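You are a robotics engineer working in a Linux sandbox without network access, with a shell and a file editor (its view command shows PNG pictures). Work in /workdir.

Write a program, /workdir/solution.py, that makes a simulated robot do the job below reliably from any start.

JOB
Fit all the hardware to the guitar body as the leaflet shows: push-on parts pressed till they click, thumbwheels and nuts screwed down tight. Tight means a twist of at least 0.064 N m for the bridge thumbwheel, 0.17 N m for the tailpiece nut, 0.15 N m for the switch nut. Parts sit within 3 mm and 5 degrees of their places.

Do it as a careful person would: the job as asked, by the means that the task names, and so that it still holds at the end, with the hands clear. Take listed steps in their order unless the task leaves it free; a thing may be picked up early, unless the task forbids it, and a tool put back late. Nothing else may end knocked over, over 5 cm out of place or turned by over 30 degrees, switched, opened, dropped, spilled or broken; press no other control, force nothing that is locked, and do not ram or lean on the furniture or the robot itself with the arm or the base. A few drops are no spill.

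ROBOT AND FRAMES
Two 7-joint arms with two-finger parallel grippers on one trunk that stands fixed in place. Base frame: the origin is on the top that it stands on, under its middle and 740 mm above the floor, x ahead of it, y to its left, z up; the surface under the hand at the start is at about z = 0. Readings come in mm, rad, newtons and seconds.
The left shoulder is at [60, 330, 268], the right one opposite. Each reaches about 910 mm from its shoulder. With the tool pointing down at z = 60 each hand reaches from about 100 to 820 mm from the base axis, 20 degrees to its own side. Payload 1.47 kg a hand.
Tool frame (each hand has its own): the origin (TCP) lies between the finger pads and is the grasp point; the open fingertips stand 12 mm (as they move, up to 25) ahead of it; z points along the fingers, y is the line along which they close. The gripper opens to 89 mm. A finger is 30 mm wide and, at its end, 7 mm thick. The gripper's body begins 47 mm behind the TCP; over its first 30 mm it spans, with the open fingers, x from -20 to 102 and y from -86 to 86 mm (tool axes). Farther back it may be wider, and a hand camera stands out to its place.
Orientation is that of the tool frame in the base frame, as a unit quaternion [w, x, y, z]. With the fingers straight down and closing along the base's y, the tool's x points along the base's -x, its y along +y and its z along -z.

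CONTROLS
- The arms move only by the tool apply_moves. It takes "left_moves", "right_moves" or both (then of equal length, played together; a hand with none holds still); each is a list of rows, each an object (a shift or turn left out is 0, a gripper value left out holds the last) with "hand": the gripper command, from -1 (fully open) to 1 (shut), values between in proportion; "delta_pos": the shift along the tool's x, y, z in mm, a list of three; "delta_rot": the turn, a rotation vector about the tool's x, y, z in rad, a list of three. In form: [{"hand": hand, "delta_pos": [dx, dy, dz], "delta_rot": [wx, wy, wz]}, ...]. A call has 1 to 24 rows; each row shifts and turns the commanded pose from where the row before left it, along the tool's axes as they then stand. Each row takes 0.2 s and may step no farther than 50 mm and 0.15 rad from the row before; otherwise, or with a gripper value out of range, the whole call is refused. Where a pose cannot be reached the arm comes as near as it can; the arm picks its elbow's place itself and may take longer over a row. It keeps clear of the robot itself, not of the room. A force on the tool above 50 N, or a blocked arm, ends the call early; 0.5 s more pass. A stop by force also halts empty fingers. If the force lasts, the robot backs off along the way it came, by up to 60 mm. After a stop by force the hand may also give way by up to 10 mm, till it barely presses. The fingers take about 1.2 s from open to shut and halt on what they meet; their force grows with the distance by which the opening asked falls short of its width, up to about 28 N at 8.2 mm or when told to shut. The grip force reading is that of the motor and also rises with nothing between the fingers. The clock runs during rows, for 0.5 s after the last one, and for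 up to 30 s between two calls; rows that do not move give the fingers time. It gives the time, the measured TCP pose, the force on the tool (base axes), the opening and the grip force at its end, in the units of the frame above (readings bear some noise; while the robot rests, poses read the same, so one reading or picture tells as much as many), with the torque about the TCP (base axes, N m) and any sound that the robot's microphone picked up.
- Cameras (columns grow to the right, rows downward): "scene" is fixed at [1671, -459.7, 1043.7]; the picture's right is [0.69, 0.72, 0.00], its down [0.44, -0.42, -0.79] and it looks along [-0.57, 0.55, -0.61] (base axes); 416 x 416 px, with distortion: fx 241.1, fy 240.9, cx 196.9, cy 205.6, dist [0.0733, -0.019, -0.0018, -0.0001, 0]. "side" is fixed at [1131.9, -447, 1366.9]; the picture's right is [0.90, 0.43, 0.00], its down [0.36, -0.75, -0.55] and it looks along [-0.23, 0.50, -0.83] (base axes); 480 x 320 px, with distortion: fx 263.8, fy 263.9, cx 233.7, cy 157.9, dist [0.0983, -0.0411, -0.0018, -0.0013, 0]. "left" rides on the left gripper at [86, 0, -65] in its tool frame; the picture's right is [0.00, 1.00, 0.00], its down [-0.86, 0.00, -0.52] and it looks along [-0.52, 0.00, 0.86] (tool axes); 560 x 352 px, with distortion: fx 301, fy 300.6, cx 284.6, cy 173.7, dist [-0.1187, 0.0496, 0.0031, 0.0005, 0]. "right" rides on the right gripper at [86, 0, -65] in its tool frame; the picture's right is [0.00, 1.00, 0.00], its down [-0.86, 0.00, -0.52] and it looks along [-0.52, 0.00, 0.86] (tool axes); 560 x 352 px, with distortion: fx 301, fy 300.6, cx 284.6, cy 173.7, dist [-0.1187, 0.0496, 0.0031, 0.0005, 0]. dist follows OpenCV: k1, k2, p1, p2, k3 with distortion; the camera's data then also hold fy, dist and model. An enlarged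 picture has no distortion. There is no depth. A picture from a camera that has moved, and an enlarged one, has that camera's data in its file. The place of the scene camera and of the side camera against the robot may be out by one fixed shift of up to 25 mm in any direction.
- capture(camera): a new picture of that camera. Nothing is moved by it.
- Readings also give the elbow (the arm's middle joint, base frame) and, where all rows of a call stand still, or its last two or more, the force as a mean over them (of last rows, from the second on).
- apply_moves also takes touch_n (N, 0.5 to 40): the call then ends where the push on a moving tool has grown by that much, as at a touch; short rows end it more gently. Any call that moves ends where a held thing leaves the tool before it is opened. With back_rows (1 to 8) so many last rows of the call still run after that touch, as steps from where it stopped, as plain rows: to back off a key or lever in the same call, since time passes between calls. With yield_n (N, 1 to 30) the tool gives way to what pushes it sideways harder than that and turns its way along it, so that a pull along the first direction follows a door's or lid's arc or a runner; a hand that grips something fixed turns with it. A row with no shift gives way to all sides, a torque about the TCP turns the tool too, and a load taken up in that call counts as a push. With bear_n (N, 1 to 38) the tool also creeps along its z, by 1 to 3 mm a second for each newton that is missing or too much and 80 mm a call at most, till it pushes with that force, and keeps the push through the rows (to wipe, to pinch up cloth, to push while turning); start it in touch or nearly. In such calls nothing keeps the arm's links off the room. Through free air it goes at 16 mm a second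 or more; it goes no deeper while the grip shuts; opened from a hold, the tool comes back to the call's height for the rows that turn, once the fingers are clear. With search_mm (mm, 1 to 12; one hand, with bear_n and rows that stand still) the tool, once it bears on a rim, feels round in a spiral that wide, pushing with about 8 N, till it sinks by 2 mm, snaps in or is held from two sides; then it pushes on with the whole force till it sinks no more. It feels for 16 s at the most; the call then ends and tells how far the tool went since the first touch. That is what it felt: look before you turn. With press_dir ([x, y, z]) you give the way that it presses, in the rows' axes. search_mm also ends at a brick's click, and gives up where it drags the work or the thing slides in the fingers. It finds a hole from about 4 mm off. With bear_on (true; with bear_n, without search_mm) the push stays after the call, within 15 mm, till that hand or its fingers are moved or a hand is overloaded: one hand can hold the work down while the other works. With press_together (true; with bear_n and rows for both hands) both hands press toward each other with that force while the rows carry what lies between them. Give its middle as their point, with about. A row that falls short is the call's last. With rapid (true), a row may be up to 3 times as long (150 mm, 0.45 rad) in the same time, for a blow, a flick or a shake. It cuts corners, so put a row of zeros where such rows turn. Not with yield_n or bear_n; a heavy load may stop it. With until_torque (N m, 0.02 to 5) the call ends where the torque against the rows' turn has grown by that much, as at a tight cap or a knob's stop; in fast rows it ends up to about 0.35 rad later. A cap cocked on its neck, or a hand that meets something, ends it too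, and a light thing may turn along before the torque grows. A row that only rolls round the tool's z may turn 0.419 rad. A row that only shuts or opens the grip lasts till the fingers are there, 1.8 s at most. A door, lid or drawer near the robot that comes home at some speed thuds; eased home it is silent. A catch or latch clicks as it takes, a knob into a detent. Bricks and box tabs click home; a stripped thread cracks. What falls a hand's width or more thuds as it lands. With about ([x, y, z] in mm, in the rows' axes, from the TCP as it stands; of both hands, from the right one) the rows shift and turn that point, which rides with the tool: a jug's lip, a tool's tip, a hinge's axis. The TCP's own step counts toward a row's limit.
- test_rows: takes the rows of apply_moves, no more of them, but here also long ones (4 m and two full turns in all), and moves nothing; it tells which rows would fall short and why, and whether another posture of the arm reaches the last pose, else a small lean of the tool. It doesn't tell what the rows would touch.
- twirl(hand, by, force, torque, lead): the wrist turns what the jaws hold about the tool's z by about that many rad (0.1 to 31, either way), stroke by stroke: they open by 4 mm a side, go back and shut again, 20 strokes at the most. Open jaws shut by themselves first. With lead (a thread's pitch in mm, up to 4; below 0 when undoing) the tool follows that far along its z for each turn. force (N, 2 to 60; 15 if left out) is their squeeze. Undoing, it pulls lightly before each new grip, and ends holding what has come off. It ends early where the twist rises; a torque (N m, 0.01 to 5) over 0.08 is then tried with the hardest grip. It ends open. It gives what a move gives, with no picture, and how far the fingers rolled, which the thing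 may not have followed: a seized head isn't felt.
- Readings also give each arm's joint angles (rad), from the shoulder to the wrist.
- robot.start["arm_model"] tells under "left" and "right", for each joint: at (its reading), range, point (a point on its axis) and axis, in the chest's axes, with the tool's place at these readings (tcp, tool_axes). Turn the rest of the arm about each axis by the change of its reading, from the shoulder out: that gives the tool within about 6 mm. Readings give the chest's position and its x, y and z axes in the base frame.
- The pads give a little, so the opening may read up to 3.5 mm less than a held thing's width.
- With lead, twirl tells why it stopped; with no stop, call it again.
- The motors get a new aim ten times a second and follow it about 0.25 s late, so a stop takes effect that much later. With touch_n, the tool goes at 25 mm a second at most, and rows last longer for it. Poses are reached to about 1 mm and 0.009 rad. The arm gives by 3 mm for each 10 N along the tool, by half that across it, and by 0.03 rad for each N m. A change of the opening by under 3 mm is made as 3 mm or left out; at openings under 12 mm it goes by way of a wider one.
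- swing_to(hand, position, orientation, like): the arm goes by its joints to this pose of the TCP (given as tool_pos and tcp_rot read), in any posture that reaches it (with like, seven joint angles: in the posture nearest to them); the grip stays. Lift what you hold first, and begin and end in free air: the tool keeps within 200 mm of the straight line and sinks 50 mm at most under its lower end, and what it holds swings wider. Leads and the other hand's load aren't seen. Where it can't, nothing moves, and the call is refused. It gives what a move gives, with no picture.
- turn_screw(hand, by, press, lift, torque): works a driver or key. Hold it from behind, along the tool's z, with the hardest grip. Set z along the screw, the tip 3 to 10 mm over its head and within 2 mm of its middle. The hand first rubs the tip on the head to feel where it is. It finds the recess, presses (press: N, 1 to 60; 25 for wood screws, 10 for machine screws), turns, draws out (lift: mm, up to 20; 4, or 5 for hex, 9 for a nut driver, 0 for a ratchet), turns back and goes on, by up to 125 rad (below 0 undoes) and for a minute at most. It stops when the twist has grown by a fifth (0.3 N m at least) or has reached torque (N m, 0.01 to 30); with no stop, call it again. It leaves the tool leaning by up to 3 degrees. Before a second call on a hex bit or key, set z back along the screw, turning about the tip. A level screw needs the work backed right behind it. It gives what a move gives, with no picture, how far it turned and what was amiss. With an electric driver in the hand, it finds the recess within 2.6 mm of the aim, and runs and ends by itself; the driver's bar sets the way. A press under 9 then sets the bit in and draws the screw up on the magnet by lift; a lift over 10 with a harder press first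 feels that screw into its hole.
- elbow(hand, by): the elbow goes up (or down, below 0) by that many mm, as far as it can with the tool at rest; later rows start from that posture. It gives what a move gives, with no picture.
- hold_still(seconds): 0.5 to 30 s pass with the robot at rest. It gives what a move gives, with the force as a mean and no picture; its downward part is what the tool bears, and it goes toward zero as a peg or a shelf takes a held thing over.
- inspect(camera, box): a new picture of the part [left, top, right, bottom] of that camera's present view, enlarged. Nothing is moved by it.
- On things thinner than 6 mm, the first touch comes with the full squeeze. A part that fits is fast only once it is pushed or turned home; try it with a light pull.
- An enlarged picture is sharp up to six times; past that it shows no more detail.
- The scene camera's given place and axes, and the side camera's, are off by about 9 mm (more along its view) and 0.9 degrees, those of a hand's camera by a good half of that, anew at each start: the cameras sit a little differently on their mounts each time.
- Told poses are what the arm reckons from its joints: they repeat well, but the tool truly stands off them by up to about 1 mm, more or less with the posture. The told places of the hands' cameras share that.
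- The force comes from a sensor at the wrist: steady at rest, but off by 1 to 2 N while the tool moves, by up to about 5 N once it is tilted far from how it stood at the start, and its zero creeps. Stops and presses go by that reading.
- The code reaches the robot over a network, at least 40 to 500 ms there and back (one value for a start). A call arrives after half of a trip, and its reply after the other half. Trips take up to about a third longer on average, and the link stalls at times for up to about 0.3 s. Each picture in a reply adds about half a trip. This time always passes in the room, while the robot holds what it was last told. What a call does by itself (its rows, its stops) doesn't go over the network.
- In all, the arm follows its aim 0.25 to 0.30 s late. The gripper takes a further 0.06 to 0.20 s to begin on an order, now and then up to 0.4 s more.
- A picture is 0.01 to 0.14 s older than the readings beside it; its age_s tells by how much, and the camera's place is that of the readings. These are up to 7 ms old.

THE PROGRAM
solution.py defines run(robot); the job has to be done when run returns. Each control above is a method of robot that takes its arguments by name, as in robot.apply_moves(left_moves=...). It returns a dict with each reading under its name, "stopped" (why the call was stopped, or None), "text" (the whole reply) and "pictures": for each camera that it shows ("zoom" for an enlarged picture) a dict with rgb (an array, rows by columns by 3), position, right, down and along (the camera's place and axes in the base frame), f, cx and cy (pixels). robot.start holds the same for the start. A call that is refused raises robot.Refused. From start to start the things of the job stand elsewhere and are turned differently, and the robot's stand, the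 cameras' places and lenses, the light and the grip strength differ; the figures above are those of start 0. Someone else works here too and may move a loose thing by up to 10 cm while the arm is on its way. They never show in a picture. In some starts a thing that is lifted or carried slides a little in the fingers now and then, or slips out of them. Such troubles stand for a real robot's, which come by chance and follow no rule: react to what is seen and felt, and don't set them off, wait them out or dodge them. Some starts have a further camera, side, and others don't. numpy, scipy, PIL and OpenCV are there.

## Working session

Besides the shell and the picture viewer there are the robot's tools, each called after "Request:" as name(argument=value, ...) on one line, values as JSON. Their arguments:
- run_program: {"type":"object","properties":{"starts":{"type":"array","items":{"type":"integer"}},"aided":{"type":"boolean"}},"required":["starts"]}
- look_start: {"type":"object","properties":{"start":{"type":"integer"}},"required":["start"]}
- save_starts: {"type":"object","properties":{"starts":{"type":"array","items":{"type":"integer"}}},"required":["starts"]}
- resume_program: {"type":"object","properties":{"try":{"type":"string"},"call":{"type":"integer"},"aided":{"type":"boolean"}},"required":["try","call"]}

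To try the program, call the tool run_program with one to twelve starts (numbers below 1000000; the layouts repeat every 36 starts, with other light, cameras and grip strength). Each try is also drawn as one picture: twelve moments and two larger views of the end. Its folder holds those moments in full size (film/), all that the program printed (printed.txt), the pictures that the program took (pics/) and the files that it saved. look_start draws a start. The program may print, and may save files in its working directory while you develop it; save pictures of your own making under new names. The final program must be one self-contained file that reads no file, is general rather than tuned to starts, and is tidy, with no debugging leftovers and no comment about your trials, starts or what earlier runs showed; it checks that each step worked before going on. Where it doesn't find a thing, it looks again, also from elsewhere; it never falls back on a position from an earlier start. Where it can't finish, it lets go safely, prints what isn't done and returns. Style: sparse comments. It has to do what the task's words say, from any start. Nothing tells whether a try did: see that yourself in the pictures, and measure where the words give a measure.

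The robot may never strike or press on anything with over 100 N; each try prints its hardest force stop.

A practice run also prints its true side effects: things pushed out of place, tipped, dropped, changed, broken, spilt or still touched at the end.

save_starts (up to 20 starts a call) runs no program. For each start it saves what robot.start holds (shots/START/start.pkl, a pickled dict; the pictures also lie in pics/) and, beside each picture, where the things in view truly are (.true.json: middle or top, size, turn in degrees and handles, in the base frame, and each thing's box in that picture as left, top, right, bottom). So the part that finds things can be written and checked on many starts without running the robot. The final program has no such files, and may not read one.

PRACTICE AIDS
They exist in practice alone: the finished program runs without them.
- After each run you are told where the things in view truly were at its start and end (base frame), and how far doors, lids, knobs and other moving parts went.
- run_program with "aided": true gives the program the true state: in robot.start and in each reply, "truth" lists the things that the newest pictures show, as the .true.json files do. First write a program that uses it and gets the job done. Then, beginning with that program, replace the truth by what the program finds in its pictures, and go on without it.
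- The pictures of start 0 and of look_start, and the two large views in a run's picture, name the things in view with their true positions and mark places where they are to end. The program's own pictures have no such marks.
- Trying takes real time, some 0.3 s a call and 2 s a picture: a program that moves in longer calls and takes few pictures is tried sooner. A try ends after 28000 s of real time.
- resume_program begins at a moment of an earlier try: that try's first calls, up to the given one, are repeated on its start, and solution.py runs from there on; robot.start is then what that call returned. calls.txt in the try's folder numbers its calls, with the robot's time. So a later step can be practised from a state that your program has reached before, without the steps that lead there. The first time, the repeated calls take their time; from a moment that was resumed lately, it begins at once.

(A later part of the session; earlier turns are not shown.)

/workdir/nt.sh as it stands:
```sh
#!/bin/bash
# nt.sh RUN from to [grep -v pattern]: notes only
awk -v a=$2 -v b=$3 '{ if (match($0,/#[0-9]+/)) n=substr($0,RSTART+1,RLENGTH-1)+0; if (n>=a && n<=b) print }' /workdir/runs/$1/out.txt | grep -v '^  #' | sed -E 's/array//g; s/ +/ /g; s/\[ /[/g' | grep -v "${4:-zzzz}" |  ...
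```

```bash
cd /workdir && ./nt.sh 031_start160 0 400 | cut -c1-170 | head -120; for r in runs/031_*; do echo $r; grep STOP $r/out.txt | grep -v touch | cut -c1-200; grep leant $r/out.txt | cut -c1-250; done
```

```text
#52 == thumbwheel [-76. 37. 42.6]
#52 lead thumbwheel [518.7 374.86 3.05] 0.9
#54 above [(0.98, ([520., 373., 13.]))]
#54 grip own 0.0 crowd 0.18 clash 0.0 strain 0.0 roll -0.09
#58 identify thumbwheel 0.93 [0.2 0.19 0.39 0.39 0.15] [519.2 373.12 11.75] tilt 0.0
#58 grip own 0.0 crowd 0.18 clash 0.0 strain 0.0 roll -0.09
#67 held [-0.47 0.3 -1.15] 0.0 0.88 [-1.37 0.28 -0.16] 0.0 0.91
#67 guitar [517. -29.42 0.2 ] 89.57 support 0.81
#70 probe [0. 0.] off [-0.04 0.57] proud 1.6
#72 eased 1.6
#83 guitar [518.12 -28.32 0.14] 89.48 support 0.77
#83 check proud [-0.01 0. 0.85] support 0.84 colour 0.56
#83 == thumbwheel [-76. -37. 42.6]
#83 lead thumbwheel [518.61 316.18 4.48] 0.89
#86 above [(0.97, ([520., 315., 13.]))]
#86 grip own 0.0 crowd 0.02 clash 0.0 strain 0.0 roll 0.3
#90 identify thumbwheel 0.92 [0.2 0.2 0.44 0.44 0.15] [519.6 315.08 11.75] tilt 0.0
#90 grip own 0.0 crowd 0.01 clash 0.0 strain 0.0 roll 0.29
Trying again: the left hand was stopped on its way (stopped in row 7 (left hand): the held thing left the tool; the commanded pose is now th
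#102 above [(0.5, ([531., 77., 48.])), (0.41, ([516., 79., 50.])), (0.26, ([529., 63., 54.]))]
#102 grip own 0.15 crowd 4.03 clash 1.73 strain 0.04 roll 0.85
#106 identify thumbwheel 0.43 [0.28 0.25 0.37 0.2 0.22] [532.62 77.98 61.1 ] tilt 1.57
#106 grip own 0.6 crowd 7.34 clash 0.0 strain 0.03 roll 0.83
#109 identify thumbwheel 0.28 [0.24 0.23 0.23 0.16 0.23] [517.55 79.24 61.1 ] tilt 1.57
#114 lead thumbwheel [518.34 40.85 31.92] 0.7
#117 above [(0.39, ([537., 63., 41.])), (0.39, ([501., 63., 38.])), (0.17, ([533., 21., 39.]))]
#117 grip own 0.6 crowd 2.66 clash 6.55 strain 0.04 roll 0.86
#121 identify thumbwheel 0.31 [0.3 0.26 0.31 0.17 0.28] [537.19 65.23 37.1 ] tilt 1.57
#121 grip own 0.6 crowd 4.02 clash 7.32 strain 0.04 roll 0.85
#124 identify thumbwheel 0.32 [0.29 0.25 0.23 0.16 0.27] [501.83 61.04 61.1 ] tilt 1.57
#124 lead thumbwheel [536.93 141.08 7.54] 0.68
#128 above [(0.43, ([552., 132., -2.])), (0.28, ([537., 126., 23.])), (0.26, ([524., 149., 19.]))]
#128 grip own 0.6 crowd 4.73 clash 9.88 strain 0.01 roll 0.36
#132 identify thumbwheel 0.43 [0.27 0.28 0.22 0.3 0.3 ] [548.33 134.61 61.1 ] tilt 1.57
#132 lead thumbwheel [466.55 310.98 13.42] 0.66
#135 above [(0.53, ([464., 314., 15.])), (0.21, ([457., 321., 23.])), (0.09, ([480., 313., 23.]))]
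#135 grip own 0.0 crowd 0.01 clash 0.0 strain 0.0 roll -0.22
#139 identify thumbwheel 0.45 [0.71 0.43 0.31 0.31 0.45] [462.49 312.13 11.75] tilt 0.0
#139 lead thumbwheel [573.51 314.54 -14.68] 0.66
#143 above [(0.69, ([575., 315., -8.])), (0.12, ([591., 339., -12.]))]
#143 grip own 0.0 crowd 0.01 clash 0.0 strain 0.06 roll 1.08
#148 identify thumbwheel 0.38 [0.46 0.35 0.16 0.16 0.82] [574.29 313.74 3.75] tilt 0.0
#148 lead thumbwheel [465.72 259.23 4.8 ] 0.49
#151 above [(0.46, ([462., 258., -14.]))]
#151 grip own 0.0 crowd 0.54 clash 0.0 strain 0.04 roll -0.87
#155 identify thumbwheel 0.41 [0.66 0.45 0.33 0.32 0.41] [462.72 256.19 11.75] tilt 0.0
#155 lead thumbwheel [464.43 315.56 -4.55] 0.49
#159 above [(0.54, ([464., 314., -10.]))]
#159 grip own 0.0 crowd 0.34 clash 0.0 strain 0.08 roll -1.27
#163 identify thumbwheel 0.38 [0.62 0.34 0.3 0.3 0.42] [463.52 314.8 11.75] tilt 0.0
#163 lead thumbwheel [638.46 -427.26 8.69] 0.4
#167 above [(0.59, ([636., -423., 9.])), (0.59, ([640., -402., 3.]))]
#167 grip own 0.15 crowd 4.17 clash 0.0 strain 0.07 roll 1.2
#171 identify thumbwheel 0.44 [0.41 0.22 0.24 0.24 0.24] [635.5 -422.57 11.75] tilt 0.0
#171 grip own 0.6 crowd 2.62 clash 0.0 strain 0.02 roll 0.64
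#176 identify thumbwheel 0.43 [0.38 0.19 0.21 0.21 0.3 ] [640.08 -402.53 3.75] tilt 0.0
#176 lead thumbwheel [589.76 -400.11 10.99] 0.39
#179 above [(0.59, ([589., -398., 10.])), (0.57, ([587., -418., 13.]))]
#179 grip own 0.6 crowd 0.94 clash 0.0 strain 0.04 roll -0.94
#183 identify thumbwheel 0.4 [0.4 0.26 0.23 0.23 0.21] [589.05 -397. 3.75] tilt 0.0
#183 grip own 0.0 crowd 2.62 clash 0.0 strain 0.07 roll -1.14
#186 identify thumbwheel 0.48 [0.4 0.22 0.28 0.28 0.28] [587.47 -417.73 11.75] tilt 0.0
#186 lead thumbwheel [587.35 -419.35 13.88] 0.36
#189 above [(0.58, ([587., -416., 11.])), (0.57, ([590., -396., 9.]))]
#189 grip own 0.15 crowd 2.58 clash 0.0 strain 0.07 roll -1.16
#193 identify thumbwheel 0.5 [0.43 0.3 0.28 0.28 0.32] [586.81 -416.31 7.7 ] tilt 0.0
#193 grip own 0.6 crowd 0.91 clash 0.0 strain 0.07 roll -1.2
#196 identify thumbwheel 0.41 [0.37 0.26 0.2 0.2 0.26] [589.12 -395.81 3.75] tilt 0.0
#200 find guitar [517.99 -29.94 0. ] 0.86
#220 lead thumbwheel [369.35 260.2 7.83] 0.73
#222 above [(0.72, ([364., 256., 7.])), (0.7, ([356., 249., 26.])), (0.39, ([385., 241., 14.]))]
#222 grip own 0.6 crowd 7.28 clash 0.0 strain 1.42 roll -0.62
#226 identify thumbwheel 0.51 [0.31 0.29 0.27 0.15 0.31] [363.1 255.62 11.1 ] tilt 1.57
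#226 grip own 0.6 crowd 8.25 clash 0.0 strain 1.49 roll -0.6
#229 identify thumbwheel 0.53 [0.32 0.31 0.17 0.17 0.34] [355.1 248.79 11.1 ] tilt 1.57
#229 lead thumbwheel [489.49 20.34 50.68] 0.58
#233 above [(0.46, ([477., 40., 51.])), (0.41, ([514., 20., 64.])), (0.37, ([496., 21., 59.]))]
#233 grip own 0.6 crowd 3.06 clash 0.0 strain 0.29 roll 2.4
#237 identify thumbwheel 0.29 [0.26 0.25 0.3 0.18 0.24] [474.63 40.32 37.1 ] tilt 1.57
#237 grip own 0.6 crowd 4.14 clash 0.0 strain 0.04 roll 0.9
#242 identify thumbwheel 0.33 [0.2 0.22 0.21 0.12 0.26] [515.15 20.47 61.1 ] tilt 1.57
#242 lead thumbwheel [550.78 -67.89 43.22] 0.58
#245 above [(0.49, ([540., -74., 55.])), (0.36, ([550., -63., 58.])), (0.32, ([526., -57., 55.]))]
#245 grip own 0.6 crowd 2.61 clash 0.0 strain 0.21 roll -2.05
#249 identify thumbwheel 0.47 [0.27 0.32 0.37 0.2 0.3 ] [539.99 -73.69 53.1 ] tilt 1.57
#249 grip own 0.6 crowd 2.27 clash 0.0 strain 0.02 roll -0.56
#254 identify thumbwheel 0.42 [0.17 0.28 0.33 0.18 0.27] [550.51 -64.26 53.1 ] tilt 1.57
#254 lead thumbwheel [529.17 -337.55 11.46] 0.56
#257 above [(0.65, ([545., -343., 27.])), (0.29, ([535., -340., 21.])), (0.22, ([536., -350., 23.]))]
#257 grip own 0.6 crowd 3.94 clash 0.0 strain 0.16 roll -1.8
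#261 identify thumbwheel 0.49 [0.18 0.15 0.13 0.13 0.17] [545.71 -343.49 19.1 ] tilt 1.57
#261 lead thumbwheel [542.74 -247.93 46.22] 0.55
#264 above [(0.37, ([553., -266., 69.])), (0.34, ([533., -244., 60.])), (0.21, ([516., -266., 47.]))]
#264 grip own 0.6 crowd 7.02 clash 0.0 strain 0.07 roll 1.14
#268 identify thumbwheel 0.27 [0.25 0.26 0.13 0.13 0.26] [553.96 -266.84 19.1 ] tilt 1.57
#268 grip own 0.6 crowd 6.94 clash 0.0 strain 0.13 roll -1.58
#273 identify thumbwheel 0.4 [0.29 0.28 0.35 0.19 0.34] [530.12 -241.92 11.1 ] tilt 1.57
#273 lead thumbwheel [463.79 251.23 14.72] 0.53
#277 above [(0.43, ([463., 258., 19.])), (0.11, ([438., 228., 25.])), (0.09, ([477., 228., 28.]))]
#277 grip own 0.0 crowd 0.02 clash 0.0 strain 0.0 roll 0.18
#281 identify thumbwheel 0.51 [0.68 0.47 0.33 0.33 0.46] [462.07 256.01 11.75] tilt 0.0
#281 lead thumbwheel [483. -72.08 49.92] 0.51
#285 above [(0.4, ([495., -74., 66.])), (0.34, ([508., -58., 64.])), (0.33, ([509., -74., 61.]))]
#285 grip own 0.6 crowd 4.35 clash 0.0 strain 0.06 roll 1.06
#289 identify thumbwheel 0.34 [0.17 0.28 0.25 0.14 0.26] [494.76 -74.35 53.1 ] tilt 1.57
#289 grip own 0.6 crowd 5.84 clash 0.0 strain 0.21 roll -2.06
#294 identify thumbwheel 0.33 [0.22 0.23 0.24 0.13 0.21] [509.82 -57.3 37.1 ] tilt 1.57
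#294 lead thumbwheel [386.26 -395.74 18.01] 0.49
#297 above [(0.32, ([384., -387., 37.])), (0.29, ([384., -405., 29.])), (0.27, ([384., -376., 32.]))]
#297 grip own 0.0 crowd 3.66 clash 0.0 strain 0.0 roll 0.18
#301 identify thumbwheel 0.29 [0.18 0.24 0.11 0.11 0.24] [385.19 -387.41 19.1 ] tilt 1.57
#304 find guitar [517.85 -30.22 0. ] 0.87
#323 lead thumbwheel [364.4 255.92 18.57] 0.63
#325 above [(0.52, ([370., 261., 26.])), (0.39, ([351., 245., 26.])), (0.36, ([361., 254., 31.]))]
#325 grip own 0.6 crowd 7.03 clash 0.0 strain 0.27 roll -0.46
#329 identify thumbwheel 0.5 [0.36 0.35 0.34 0.19 0.38] [369.82 260.61 11.1 ] tilt 1.57
#329 grip own 0.6 crowd 6.86 clash 0.0 strain 2.06 roll -0.43
#332 identify thumbwheel 0.39 [0.3 0.31 0.26 0.14 0.32] [353.49 247.23 11.1 ] tilt 1.57
#332 lead thumbwheel [654.64 396.08 13.11] 0.63
#335 above [(0.32, ([646., 403., 28.])), (0.29, ([629., 413., 27.])), (0.24, ([641., 413., 26.]))]
runs/031_start150
  #78 t=195 twirl l {'by': 25, 'force': 20, 'torque': 0.09, 'lead': 1} p=[495.8, -157.7, 70.1] F=[0.1, 0.2, 0.1] Mz=0.01 w=34.9 g=0.0 e=418/0.5 STOP:the twist at the wrist rose to the torque asked for
  #133 t=327 twirl r {'by': 25, 'force': 20, 'torque': 0.09, 'lead': 1} p=[569.3, -161.1, 70.1] F=[0.0, 0.2, 0.0] Mz=-0.02 w=34.9 g=0.2 e=509/-0.4 STOP:the twist at the wrist rose to the torque asked 
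  #242 t=621 twirl r {'by': np.float64(17.82744591291258), 'force': 20, 'torque': 0.22, 'lead': 1} p=[488.7, -205.1, 84.3] F=[-0.4, 0.2, 0.1] Mz=-0.03 w=34.6 g=0.0 e=550/0.2 STOP:the twist at the wris
  #315 t=877 twirl r {'by': np.float64(18.99549568471148), 'force': 20, 'torque': 0.22, 'lead': 1} p=[569.7, -210.3, 83.6] F=[-1.0, 0.4, -0.2] Mz=-0.05 w=34.9 g=0.1 e=522/-0.3 STOP:the twist at the wr
  #462 t=1073 apply_moves r  p=[533.7, -111.3, 73.8] F=[-0.4, 1.4, 1.1] Mz=-0.04 w=42.9 g=0.1 e=520/0.2 STOP:row 7 the held thing left the tool 
  #601 t=1399 twirl l {'by': np.float64(12.62382275055363), 'force': 20, 'torque': 0.2, 'lead': 1} p=[452.5, 48.5, 71.6] F=[-0.9, 0.5, 0.0] Mz=-0.01 w=37.8 g=0.1 e=527/0.7 STOP:the twist at the wrist 
  #78 t=195 twirl l {'by': 25, 'force': 20, 'torque': 0.09, 'lead': 1} p=[495.8, -157.7, 70.1] F=[0.1, 0.2, 0.1] Mz=0.01 w=34.9 g=0.0 e=418/0.5 STOP:the twist at the wrist rose to the torque asked for ['the left upper arm leant on something, up to 17
runs/031_start151
  #78 t=196 twirl l {'by': 25, 'force': 20, 'torque': 0.09, 'lead': 1} p=[473.1, -43.3, 69.8] F=[-0.2, -0.2, 0.3] Mz=0.01 w=34.4 g=0.0 e=488/0.6 STOP:the twist at the wrist rose to the torque asked fo
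  #114 t=309 twirl l {'by': 25, 'force': 20, 'torque': 0.09, 'lead': 1} p=[547.6, -44.3, 70.9] F=[-0.1, 0.1, 0.4] Mz=0.01 w=34.4 g=0.1 e=454/0.5 STOP:the twist at the wrist rose to the torque asked fo
  #179 t=548 twirl l {'by': np.float64(19.477726962765708), 'force': 20, 'torque': 0.22, 'lead': 1} p=[467.4, -90.0, 82.4] F=[0.0, -0.1, 0.3] Mz=0.0 w=34.9 g=0.0 e=485/0.4 STOP:the twist at the wrist 
  #212 t=740 twirl l {'by': np.float64(19.63058976534022), 'force': 20, 'torque': 0.22, 'lead': 1} p=[549.2, -93.0, 83.8] F=[-0.3, -0.1, -0.1] Mz=0.01 w=34.4 g=0.1 e=442/0.2 STOP:the twist at the wris
  #343 t=922 apply_moves r  p=[510.8, 5.2, 74.1] F=[1.1, 1.7, 2.0] Mz=-0.05 w=41.6 g=0.0 e=501/0.2 STOP:row 7 the held thing left the tool 
  #378 t=966 apply_moves r  p=[514.4, 100.0, 73.8] F=[-0.2, -0.1, 1.9] Mz=0.0 w=41.6 g=0.2 e=459/0.2 STOP:row 3 the held thing left the tool 
  #482 t=1265 twirl l {'by': np.float64(19.20715256017973), 'force': 20, 'torque': 0.2, 'lead': 1} p=[425.2, 163.1, 69.1] F=[-0.2, 0.4, 0.3] Mz=0.02 w=37.6 g=0.2 e=557/0.2 STOP:the twist at the wrist 
runs/031_start154
  #77 t=212 twirl l {'by': 25, 'force': 20, 'torque': 0.09, 'lead': 1} p=[486.6, -137.7, 71.1] F=[0.0, 0.0, 0.0] Mz=0.01 w=34.6 g=0.1 e=436/0.6 STOP:the twist at the wrist rose to the torque asked for
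  #126 t=352 twirl r {'by': 25, 'force': 20, 'torque': 0.09, 'lead': 1} p=[560.5, -136.4, 70.9] F=[0.5, -0.2, 0.3] Mz=0.0 w=34.6 g=0.1 e=511/-0.3 STOP:the twist at the wrist rose to the torque asked f
  #224 t=652 twirl l {'by': np.float64(23.761954970969626), 'force': 20, 'torque': 0.22, 'lead': 1} p=[483.5, -185.6, 82.8] F=[0.0, 0.2, 0.1] Mz=0.0 w=34.3 g=0.0 e=421/0.2 STOP:the twist at the wrist 
  #314 t=926 twirl r {'by': np.float64(17.308992810621504), 'force': 20, 'torque': 0.22, 'lead': 1} p=[564.1, -184.7, 82.6] F=[1.6, 0.3, 0.2] Mz=0.01 w=34.3 g=0.1 e=517/-0.5 STOP:the twist at the wris
  #454 t=1149 apply_moves r  p=[521.8, -87.8, 73.8] F=[1.6, 0.5, 2.7] Mz=-0.01 w=42.2 g=0.0 e=519/0.3 STOP:row 7 the held thing left the tool 
  #488 t=1200 apply_moves r  p=[519.9, 5.1, 73.7] F=[2.3, 0.8, 2.4] Mz=-0.01 w=41.6 g=0.1 e=495/0.3 STOP:row 7 the held thing left the tool 
  #589 t=1503 twirl l {'by': np.float64(17.83154165730315), 'force': 20, 'torque': 0.2, 'lead': 1} p=[429.4, 65.4, 71.6] F=[0.3, 0.1, 0.0] Mz=-0.01 w=37.6 g=0.2 e=541/0.7 STOP:the twist at the wrist r
runs/031_start155
  #78 t=205 twirl l {'by': 25, 'force': 20, 'torque': 0.09, 'lead': 1} p=[483.5, -143.2, 69.2] F=[0.1, 0.3, 0.0] Mz=-0.01 w=34.8 g=0.0 e=436/0.5 STOP:the twist at the wrist rose to the torque asked fo
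  #128 t=341 twirl r {'by': 25, 'force': 20, 'torque': 0.09, 'lead': 1} p=[558.4, -142.2, 70.9] F=[0.1, -0.7, 0.0] Mz=0.0 w=34.8 g=0.2 e=508/-0.5 STOP:the twist at the wrist rose to the torque asked f
  #215 t=611 twirl l {'by': np.float64(19.324515505971235), 'force': 20, 'torque': 0.22, 'lead': 1} p=[479.3, -190.5, 81.7] F=[0.1, 1.3, 0.0] Mz=0.0 w=34.5 g=0.0 e=424/0.2 STOP:the twist at the wrist 
  #270 t=846 twirl r {'by': np.float64(18.210222882320238), 'force': 20, 'torque': 0.22, 'lead': 1} p=[561.1, -190.9, 82.5] F=[0.4, -1.0, 0.0] Mz=0.01 w=34.5 g=0.1 e=523/-0.3 STOP:the twist at the wri
  #401 t=1030 apply_moves r  p=[519.2, -93.9, 74.1] F=[0.8, -1.0, 2.1] Mz=0.0 w=42.0 g=0.5 e=523/0.2 STOP:row 7 the held thing left the tool 
  #437 t=1080 apply_moves r  p=[519.4, -0.9, 74.0] F=[0.5, 0.0, 0.6] Mz=0.02 w=42.0 g=0.1 e=498/0.3 STOP:row 7 the held thing left the tool 
  #542 t=1371 twirl l {'by': np.float64(17.75037033715148), 'force': 20, 'torque': 0.2, 'lead': 1} p=[431.1, 61.3, 72.5] F=[0.7, 2.4, 0.5] Mz=-0.01 w=37.7 g=0.0 e=539/0.7 STOP:the twist at the wrist r
runs/031_start156
  #96 t=223 twirl l {'by': 25, 'force': 20, 'torque': 0.09, 'lead': 1} p=[465.8, -53.2, 71.9] F=[0.5, 0.4, 0.8] Mz=-0.01 w=34.4 g=0.1 e=489/0.6 STOP:the twist at the wrist rose to the torque asked for
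  #128 t=331 twirl l {'by': 25, 'force': 20, 'torque': 0.09, 'lead': 1} p=[539.4, -57.3, 72.5] F=[0.4, 0.4, 0.7] Mz=-0.01 w=34.4 g=0.0 e=453/0.5 STOP:the twist at the wrist rose to the torque asked fo
  #184 t=554 twirl l {'by': np.float64(23.247967022134844), 'force': 20, 'torque': 0.22, 'lead': 1} p=[458.9, -100.1, 86.2] F=[0.3, 0.7, 1.3] Mz=-0.01 w=34.4 g=0.1 e=489/0.3 STOP:the twist at the wris
  #218 t=747 twirl l {'by': np.float64(18.153287824149345), 'force': 20, 'torque': 0.22, 'lead': 1} p=[541.0, -104.6, 83.1] F=[0.3, 0.2, 0.5] Mz=-0.01 w=34.4 g=0.1 e=443/0.1 STOP:the twist at the wris
  #350 t=926 apply_moves r  p=[505.2, -6.1, 74.1] F=[-0.1, 0.1, 0.7] Mz=-0.03 w=42.0 g=0.1 e=507/0.2 STOP:row 7 the held thing left the tool 
  #466 t=1075 apply_moves l  p=[618.0, 504.3, 119.4] F=[0.6, 0.3, 1.1] Mz=-0.02 w=34.9 g=0.1 e=502/-0.0 STOP:row 2 the arm was blocked (upper arm on something outside) ['the left upper arm leant on so
  #497 t=1267 twirl l {'by': np.float64(14.988477461066202), 'force': 20, 'torque': 0.2, 'lead': 1} p=[423.0, 153.7, 69.6] F=[0.3, -0.3, 0.9] Mz=-0.02 w=37.6 g=0.0 e=557/0.2 STOP:the twist at the wris
  #216 t=653 twirl l {'by': 25, 'force': 20, 'torque': 0.22, 'lead': 1} p=[541.2, -104.6, 86.3] F=[0.2, 0.2, 0.8] Mz=-0.01 w=34.9 g=0.0 e=421/0.7  ['the left upper arm leant on something, up to 10 N', 'fingers rolled: 18.675']
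  #466 t=1075 apply_moves l  p=[618.0, 504.3, 119.4] F=[0.6, 0.3, 1.1] Mz=-0.02 w=34.9 g=0.1 e=502/-0.0 STOP:row 2 the arm was blocked (upper arm on something outside) ['the left upper arm leant on something, up to 13 N', 'stops so far: 1']
runs/031_start159
  #77 t=240 twirl l {'by': 25, 'force': 20, 'torque': 0.09, 'lead': 1} p=[462.6, -143.8, 68.2] F=[0.0, -0.4, -0.2] Mz=0.01 w=34.8 g=0.0 e=444/0.6 STOP:the twist at the wrist rose to the torque asked f
  #133 t=412 twirl r {'by': 25, 'force': 20, 'torque': 0.09, 'lead': 1} p=[536.8, -151.0, 68.5] F=[0.9, 0.3, 0.2] Mz=-0.01 w=34.3 g=0.1 e=520/-0.4 STOP:the twist at the wrist rose to the torque asked 
  #230 t=734 twirl l {'by': np.float64(16.33140307780105), 'force': 20, 'torque': 0.22, 'lead': 1} p=[454.8, -191.0, 80.5] F=[-0.1, -1.0, 0.2] Mz=0.0 w=34.3 g=0.1 e=423/0.5 STOP:the twist at the wrist
  #292 t=985 twirl r {'by': np.float64(17.115976660332137), 'force': 20, 'torque': 0.22, 'lead': 1} p=[535.7, -199.2, 81.9] F=[0.7, 1.0, 0.8] Mz=0.0 w=34.3 g=0.1 e=527/-0.7 STOP:the twist at the wrist
  #424 t=1232 apply_moves r  p=[502.2, -98.3, 74.3] F=[0.5, 0.7, 0.7] Mz=0.01 w=42.4 g=0.1 e=530/0.2 STOP:row 7 the held thing left the tool 
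  #458 t=1291 apply_moves r  p=[510.3, -5.3, 74.4] F=[1.2, 0.3, 1.7] Mz=0.0 w=42.4 g=0.0 e=502/0.4 STOP:row 1 the held thing left the tool 
  #559 t=1621 twirl l {'by': np.float64(20.20110160422597), 'force': 20, 'torque': 0.2, 'lead': 1} p=[426.4, 64.3, 70.2] F=[-0.3, -0.5, 0.1] Mz=-0.01 w=37.5 g=0.0 e=540/0.7 STOP:the twist at the wrist
runs/031_start160
  #80 t=205 twirl l {'by': 25, 'force': 20, 'torque': 0.09, 'lead': 1} p=[479.0, -106.9, 72.4] F=[0.1, 0.0, 0.2] Mz=0.0 w=34.7 g=0.1 e=457/0.6 STOP:the twist at the wrist rose to the torque asked for 
  #97 t=228 apply_moves l  p=[539.8, 77.6, 115.3] F=[0.1, -0.1, 0.2] Mz=0.01 w=0.0 g=22.9 e=522/0.2 STOP:row 7 the held thing left the tool 
runs/031_start161
  #77 t=200 twirl l {'by': 25, 'force': 20, 'torque': 0.09, 'lead': 1} p=[494.4, -149.6, 71.5] F=[0.2, 0.0, 0.1] Mz=0.01 w=34.7 g=0.0 e=424/0.6 STOP:the twist at the wrist rose to the torque asked for
  #126 t=332 twirl r {'by': 25, 'force': 20, 'torque': 0.09, 'lead': 1} p=[567.6, -143.2, 70.2] F=[0.2, 0.0, -0.2] Mz=0.0 w=34.3 g=0.1 e=508/-0.3 STOP:the twist at the wrist rose to the torque asked f
  #237 t=634 twirl r {'by': np.float64(16.21462081000861), 'force': 20, 'torque': 0.22, 'lead': 1} p=[493.9, -197.7, 82.0] F=[0.5, -0.2, 0.0] Mz=-0.01 w=34.3 g=0.0 e=548/0.2 STOP:the twist at the wris
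  #293 t=850 twirl r {'by': np.float64(21.857308518773934), 'force': 20, 'torque': 0.22, 'lead': 1} p=[575.3, -190.9, 83.2] F=[1.1, 0.0, -0.1] Mz=-0.01 w=34.3 g=0.1 e=513/-0.5 STOP:the twist at the wr
  #457 t=1075 apply_moves r  p=[516.0, -3.8, 74.9] F=[1.4, 0.3, 1.1] Mz=0.02 w=41.5 g=0.0 e=498/0.4 STOP:row 7 the held thing left the tool 
  #560 t=1360 twirl l {'by': np.float64(19.073589336549382), 'force': 20, 'torque': 0.2, 'lead': 1} p=[422.4, 48.9, 71.5] F=[0.3, -0.1, -0.2] Mz=-0.02 w=37.7 g=0.1 e=538/0.7 STOP:the twist at the wris
runs/031_start163
  #77 t=196 twirl l {'by': 25, 'force': 20, 'torque': 0.09, 'lead': 1} p=[505.7, -31.7, 68.7] F=[0.3, -0.1, 0.0] Mz=0.02 w=34.9 g=0.0 e=477/0.6 STOP:the twist at the wrist rose to the torque asked for
  #107 t=301 twirl l {'by': 25, 'force': 20, 'torque': 0.09, 'lead': 1} p=[579.2, -32.3, 70.3] F=[0.3, -0.4, 0.1] Mz=0.01 w=34.9 g=0.0 e=440/0.5 STOP:the twist at the wrist rose to the torque asked fo
  #187 t=543 twirl l {'by': np.float64(18.547829492938163), 'force': 20, 'torque': 0.22, 'lead': 1} p=[501.5, -78.9, 82.2] F=[0.5, -1.0, 0.0] Mz=0.03 w=34.9 g=0.0 e=466/0.6 STOP:the twist at the wrist
  #222 t=736 twirl l {'by': np.float64(19.167876216100737), 'force': 20, 'torque': 0.22, 'lead': 1} p=[582.5, -79.6, 80.9] F=[0.8, -1.7, 0.3] Mz=0.02 w=34.9 g=0.0 e=430/0.0 STOP:the twist at the wrist
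  #362 t=930 apply_moves r  p=[542.2, 17.8, 74.4] F=[0.2, 1.2, 1.7] Mz=-0.04 w=38.4 g=0.8 e=482/0.1 STOP:row 3 the held thing left the tool 
  #397 t=976 apply_moves r  p=[544.0, 110.1, 73.8] F=[0.4, -1.0, 2.1] Mz=0.01 w=42.4 g=0.0 e=435/0.1 STOP:row 3 the held thing left the tool 
  #499 t=1272 twirl l {'by': np.float64(14.341804090903318), 'force': 20, 'torque': 0.2, 'lead': 1} p=[453.8, 172.5, 70.4] F=[0.9, -1.3, 0.4] Mz=0.03 w=37.6 g=0.1 e=552/0.3 STOP:the twist at the wrist
  #419 t=1006 apply_moves r {'touch_n': 4} p=[631.9, 124.0, 77.2] F=[0.1, -0.2, 1.6] Mz=0.03 w=53.1 g=27.0 e=391/0.1 STOP:row 9 touch ['the right upper arm leant on something, up to 14 N']
runs/031_start164
  #77 t=199 twirl l {'by': 25, 'force': 20, 'torque': 0.09, 'lead': 1} p=[477.1, -43.7, 70.8] F=[0.0, 0.1, 0.0] Mz=0.0 w=34.4 g=0.0 e=488/0.7 STOP:the twist at the wrist rose to the torque asked for [
  #107 t=307 twirl l {'by': 25, 'force': 20, 'torque': 0.09, 'lead': 1} p=[550.3, -46.1, 71.9] F=[0.0, 0.0, 0.4] Mz=0.01 w=34.4 g=0.0 e=450/0.6 STOP:the twist at the wrist rose to the torque asked for
  #171 t=556 twirl l {'by': np.float64(18.46530919979851), 'force': 20, 'torque': 0.22, 'lead': 1} p=[470.7, -91.3, 85.8] F=[0.0, 0.4, 0.1] Mz=0.0 w=34.4 g=0.0 e=489/0.3 STOP:the twist at the wrist ro
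  #267 t=848 twirl l {'by': np.float64(16.889480349992382), 'force': 20, 'torque': 0.22, 'lead': 1} p=[553.1, -92.9, 84.2] F=[-0.1, 0.5, 0.2] Mz=0.0 w=34.4 g=0.1 e=444/0.1 STOP:the twist at the wrist 
  #395 t=1046 apply_moves r  p=[514.2, 5.7, 74.4] F=[0.5, 1.1, 3.2] Mz=-0.04 w=41.6 g=0.1 e=500/0.2 STOP:row 7 the held thing left the tool 
  #430 t=1091 apply_moves r  p=[516.9, 98.7, 74.3] F=[-0.3, 0.2, 1.5] Mz=0.0 w=41.9 g=0.1 e=455/0.3 STOP:row 7 the held thing left the tool 
  #532 t=1397 twirl l {'by': np.float64(13.577785717897454), 'force': 20, 'torque': 0.2, 'lead': 1} p=[428.0, 162.3, 71.3] F=[-0.6, 0.8, 0.7] Mz=0.0 w=37.6 g=0.2 e=558/0.2 STOP:the twist at the wrist 
runs/031_start168
  #85 t=204 twirl l {'by': 25, 'force': 20, 'torque': 0.09, 'lead': 1} p=[483.7, -137.0, 70.6] F=[0.0, 0.0, 0.4] Mz=0.0 w=34.8 g=0.1 e=439/0.6 STOP:the twist at the wrist rose to the torque asked for 
  #158 t=373 twirl r {'by': 25, 'force': 20, 'torque': 0.09, 'lead': 1} p=[557.1, -141.3, 69.7] F=[0.1, -0.1, -0.2] Mz=0.0 w=34.8 g=0.2 e=511/-0.4 STOP:the twist at the wrist rose to the torque asked 
  #246 t=640 twirl l {'by': np.float64(15.98806438167957), 'force': 20, 'torque': 0.22, 'lead': 1} p=[476.7, -185.4, 81.4] F=[-0.3, -0.2, 0.2] Mz=-0.03 w=34.4 g=0.2 e=428/0.2 STOP:the twist at the wri
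  #303 t=862 twirl r {'by': np.float64(16.535407827700574), 'force': 20, 'torque': 0.22, 'lead': 1} p=[557.1, -189.8, 84.9] F=[-0.1, 0.5, 0.3] Mz=0.01 w=34.4 g=0.1 e=526/-0.1 STOP:the twist at the wri
  #467 t=1087 apply_moves r  p=[526.9, 2.5, 74.2] F=[-0.7, 0.5, 0.9] Mz=0.0 w=42.2 g=0.1 e=492/0.3 STOP:row 3 the held thing left the tool 
  #566 t=1369 twirl l {'by': np.float64(17.440124776315415), 'force': 20, 'torque': 0.2, 'lead': 1} p=[440.7, 69.6, 72.7] F=[0.0, -0.4, 0.2] Mz=-0.05 w=37.4 g=0.0 e=538/0.7 STOP:the twist at the wrist
runs/031_start169
  #78 t=215 twirl l {'by': 25, 'force': 20, 'torque': 0.09, 'lead': 1} p=[484.7, -35.2, 69.1] F=[0.3, 0.1, 0.5] Mz=-0.02 w=34.5 g=0.2 e=483/0.7 STOP:the twist at the wrist rose to the torque asked for
  #113 t=333 twirl l {'by': 25, 'force': 20, 'torque': 0.09, 'lead': 1} p=[558.5, -35.6, 70.4] F=[0.4, 0.1, 0.4] Mz=0.0 w=34.5 g=0.0 e=450/0.5 STOP:the twist at the wrist rose to the torque asked for 
  #178 t=583 twirl l {'by': np.float64(17.75274313727416), 'force': 20, 'torque': 0.22, 'lead': 1} p=[479.0, -82.7, 82.7] F=[0.7, 0.3, 0.7] Mz=0.0 w=34.5 g=0.1 e=487/0.3 STOP:the twist at the wrist ro
  #194 t=605 apply_moves l  p=[458.8, 389.8, 115.2] F=[0.5, 0.1, 0.3] Mz=0.0 w=0.0 g=12.5 e=563/-0.0 STOP:row 3 the held thing left the tool 
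  #208 t=626 apply_moves l  p=[548.8, -29.3, 113.1] F=[0.9, -0.6, 0.2] Mz=0.0 w=0.0 g=22.7 e=482/0.3 STOP:row 12 the held thing left the tool 
  #245 t=838 twirl r {'by': np.float64(17.281726484542304), 'force': 20, 'torque': 0.22, 'lead': 1} p=[560.9, -84.5, 82.2] F=[-0.4, 0.0, -0.7] Mz=-0.02 w=34.8 g=0.2 e=506/-0.2 STOP:the twist at the wr
  #381 t=1052 apply_moves r  p=[520.3, 13.7, 74.1] F=[0.0, -0.3, -0.8] Mz=-0.04 w=41.6 g=0.0 e=493/0.2 STOP:row 7 the held thing left the tool 
  #415 t=1101 apply_moves r  p=[521.8, 107.0, 74.1] F=[-0.3, -0.8, 0.7] Mz=-0.06 w=41.6 g=0.0 e=449/0.2 STOP:row 3 the held thing left the tool 
  #522 t=1422 twirl l {'by': np.float64(15.859823332937301), 'force': 20, 'torque': 0.2, 'lead': 1} p=[432.1, 169.1, 71.8] F=[0.6, -0.1, 0.4] Mz=0.01 w=38.0 g=0.1 e=557/0.2 STOP:the twist at the wrist
```

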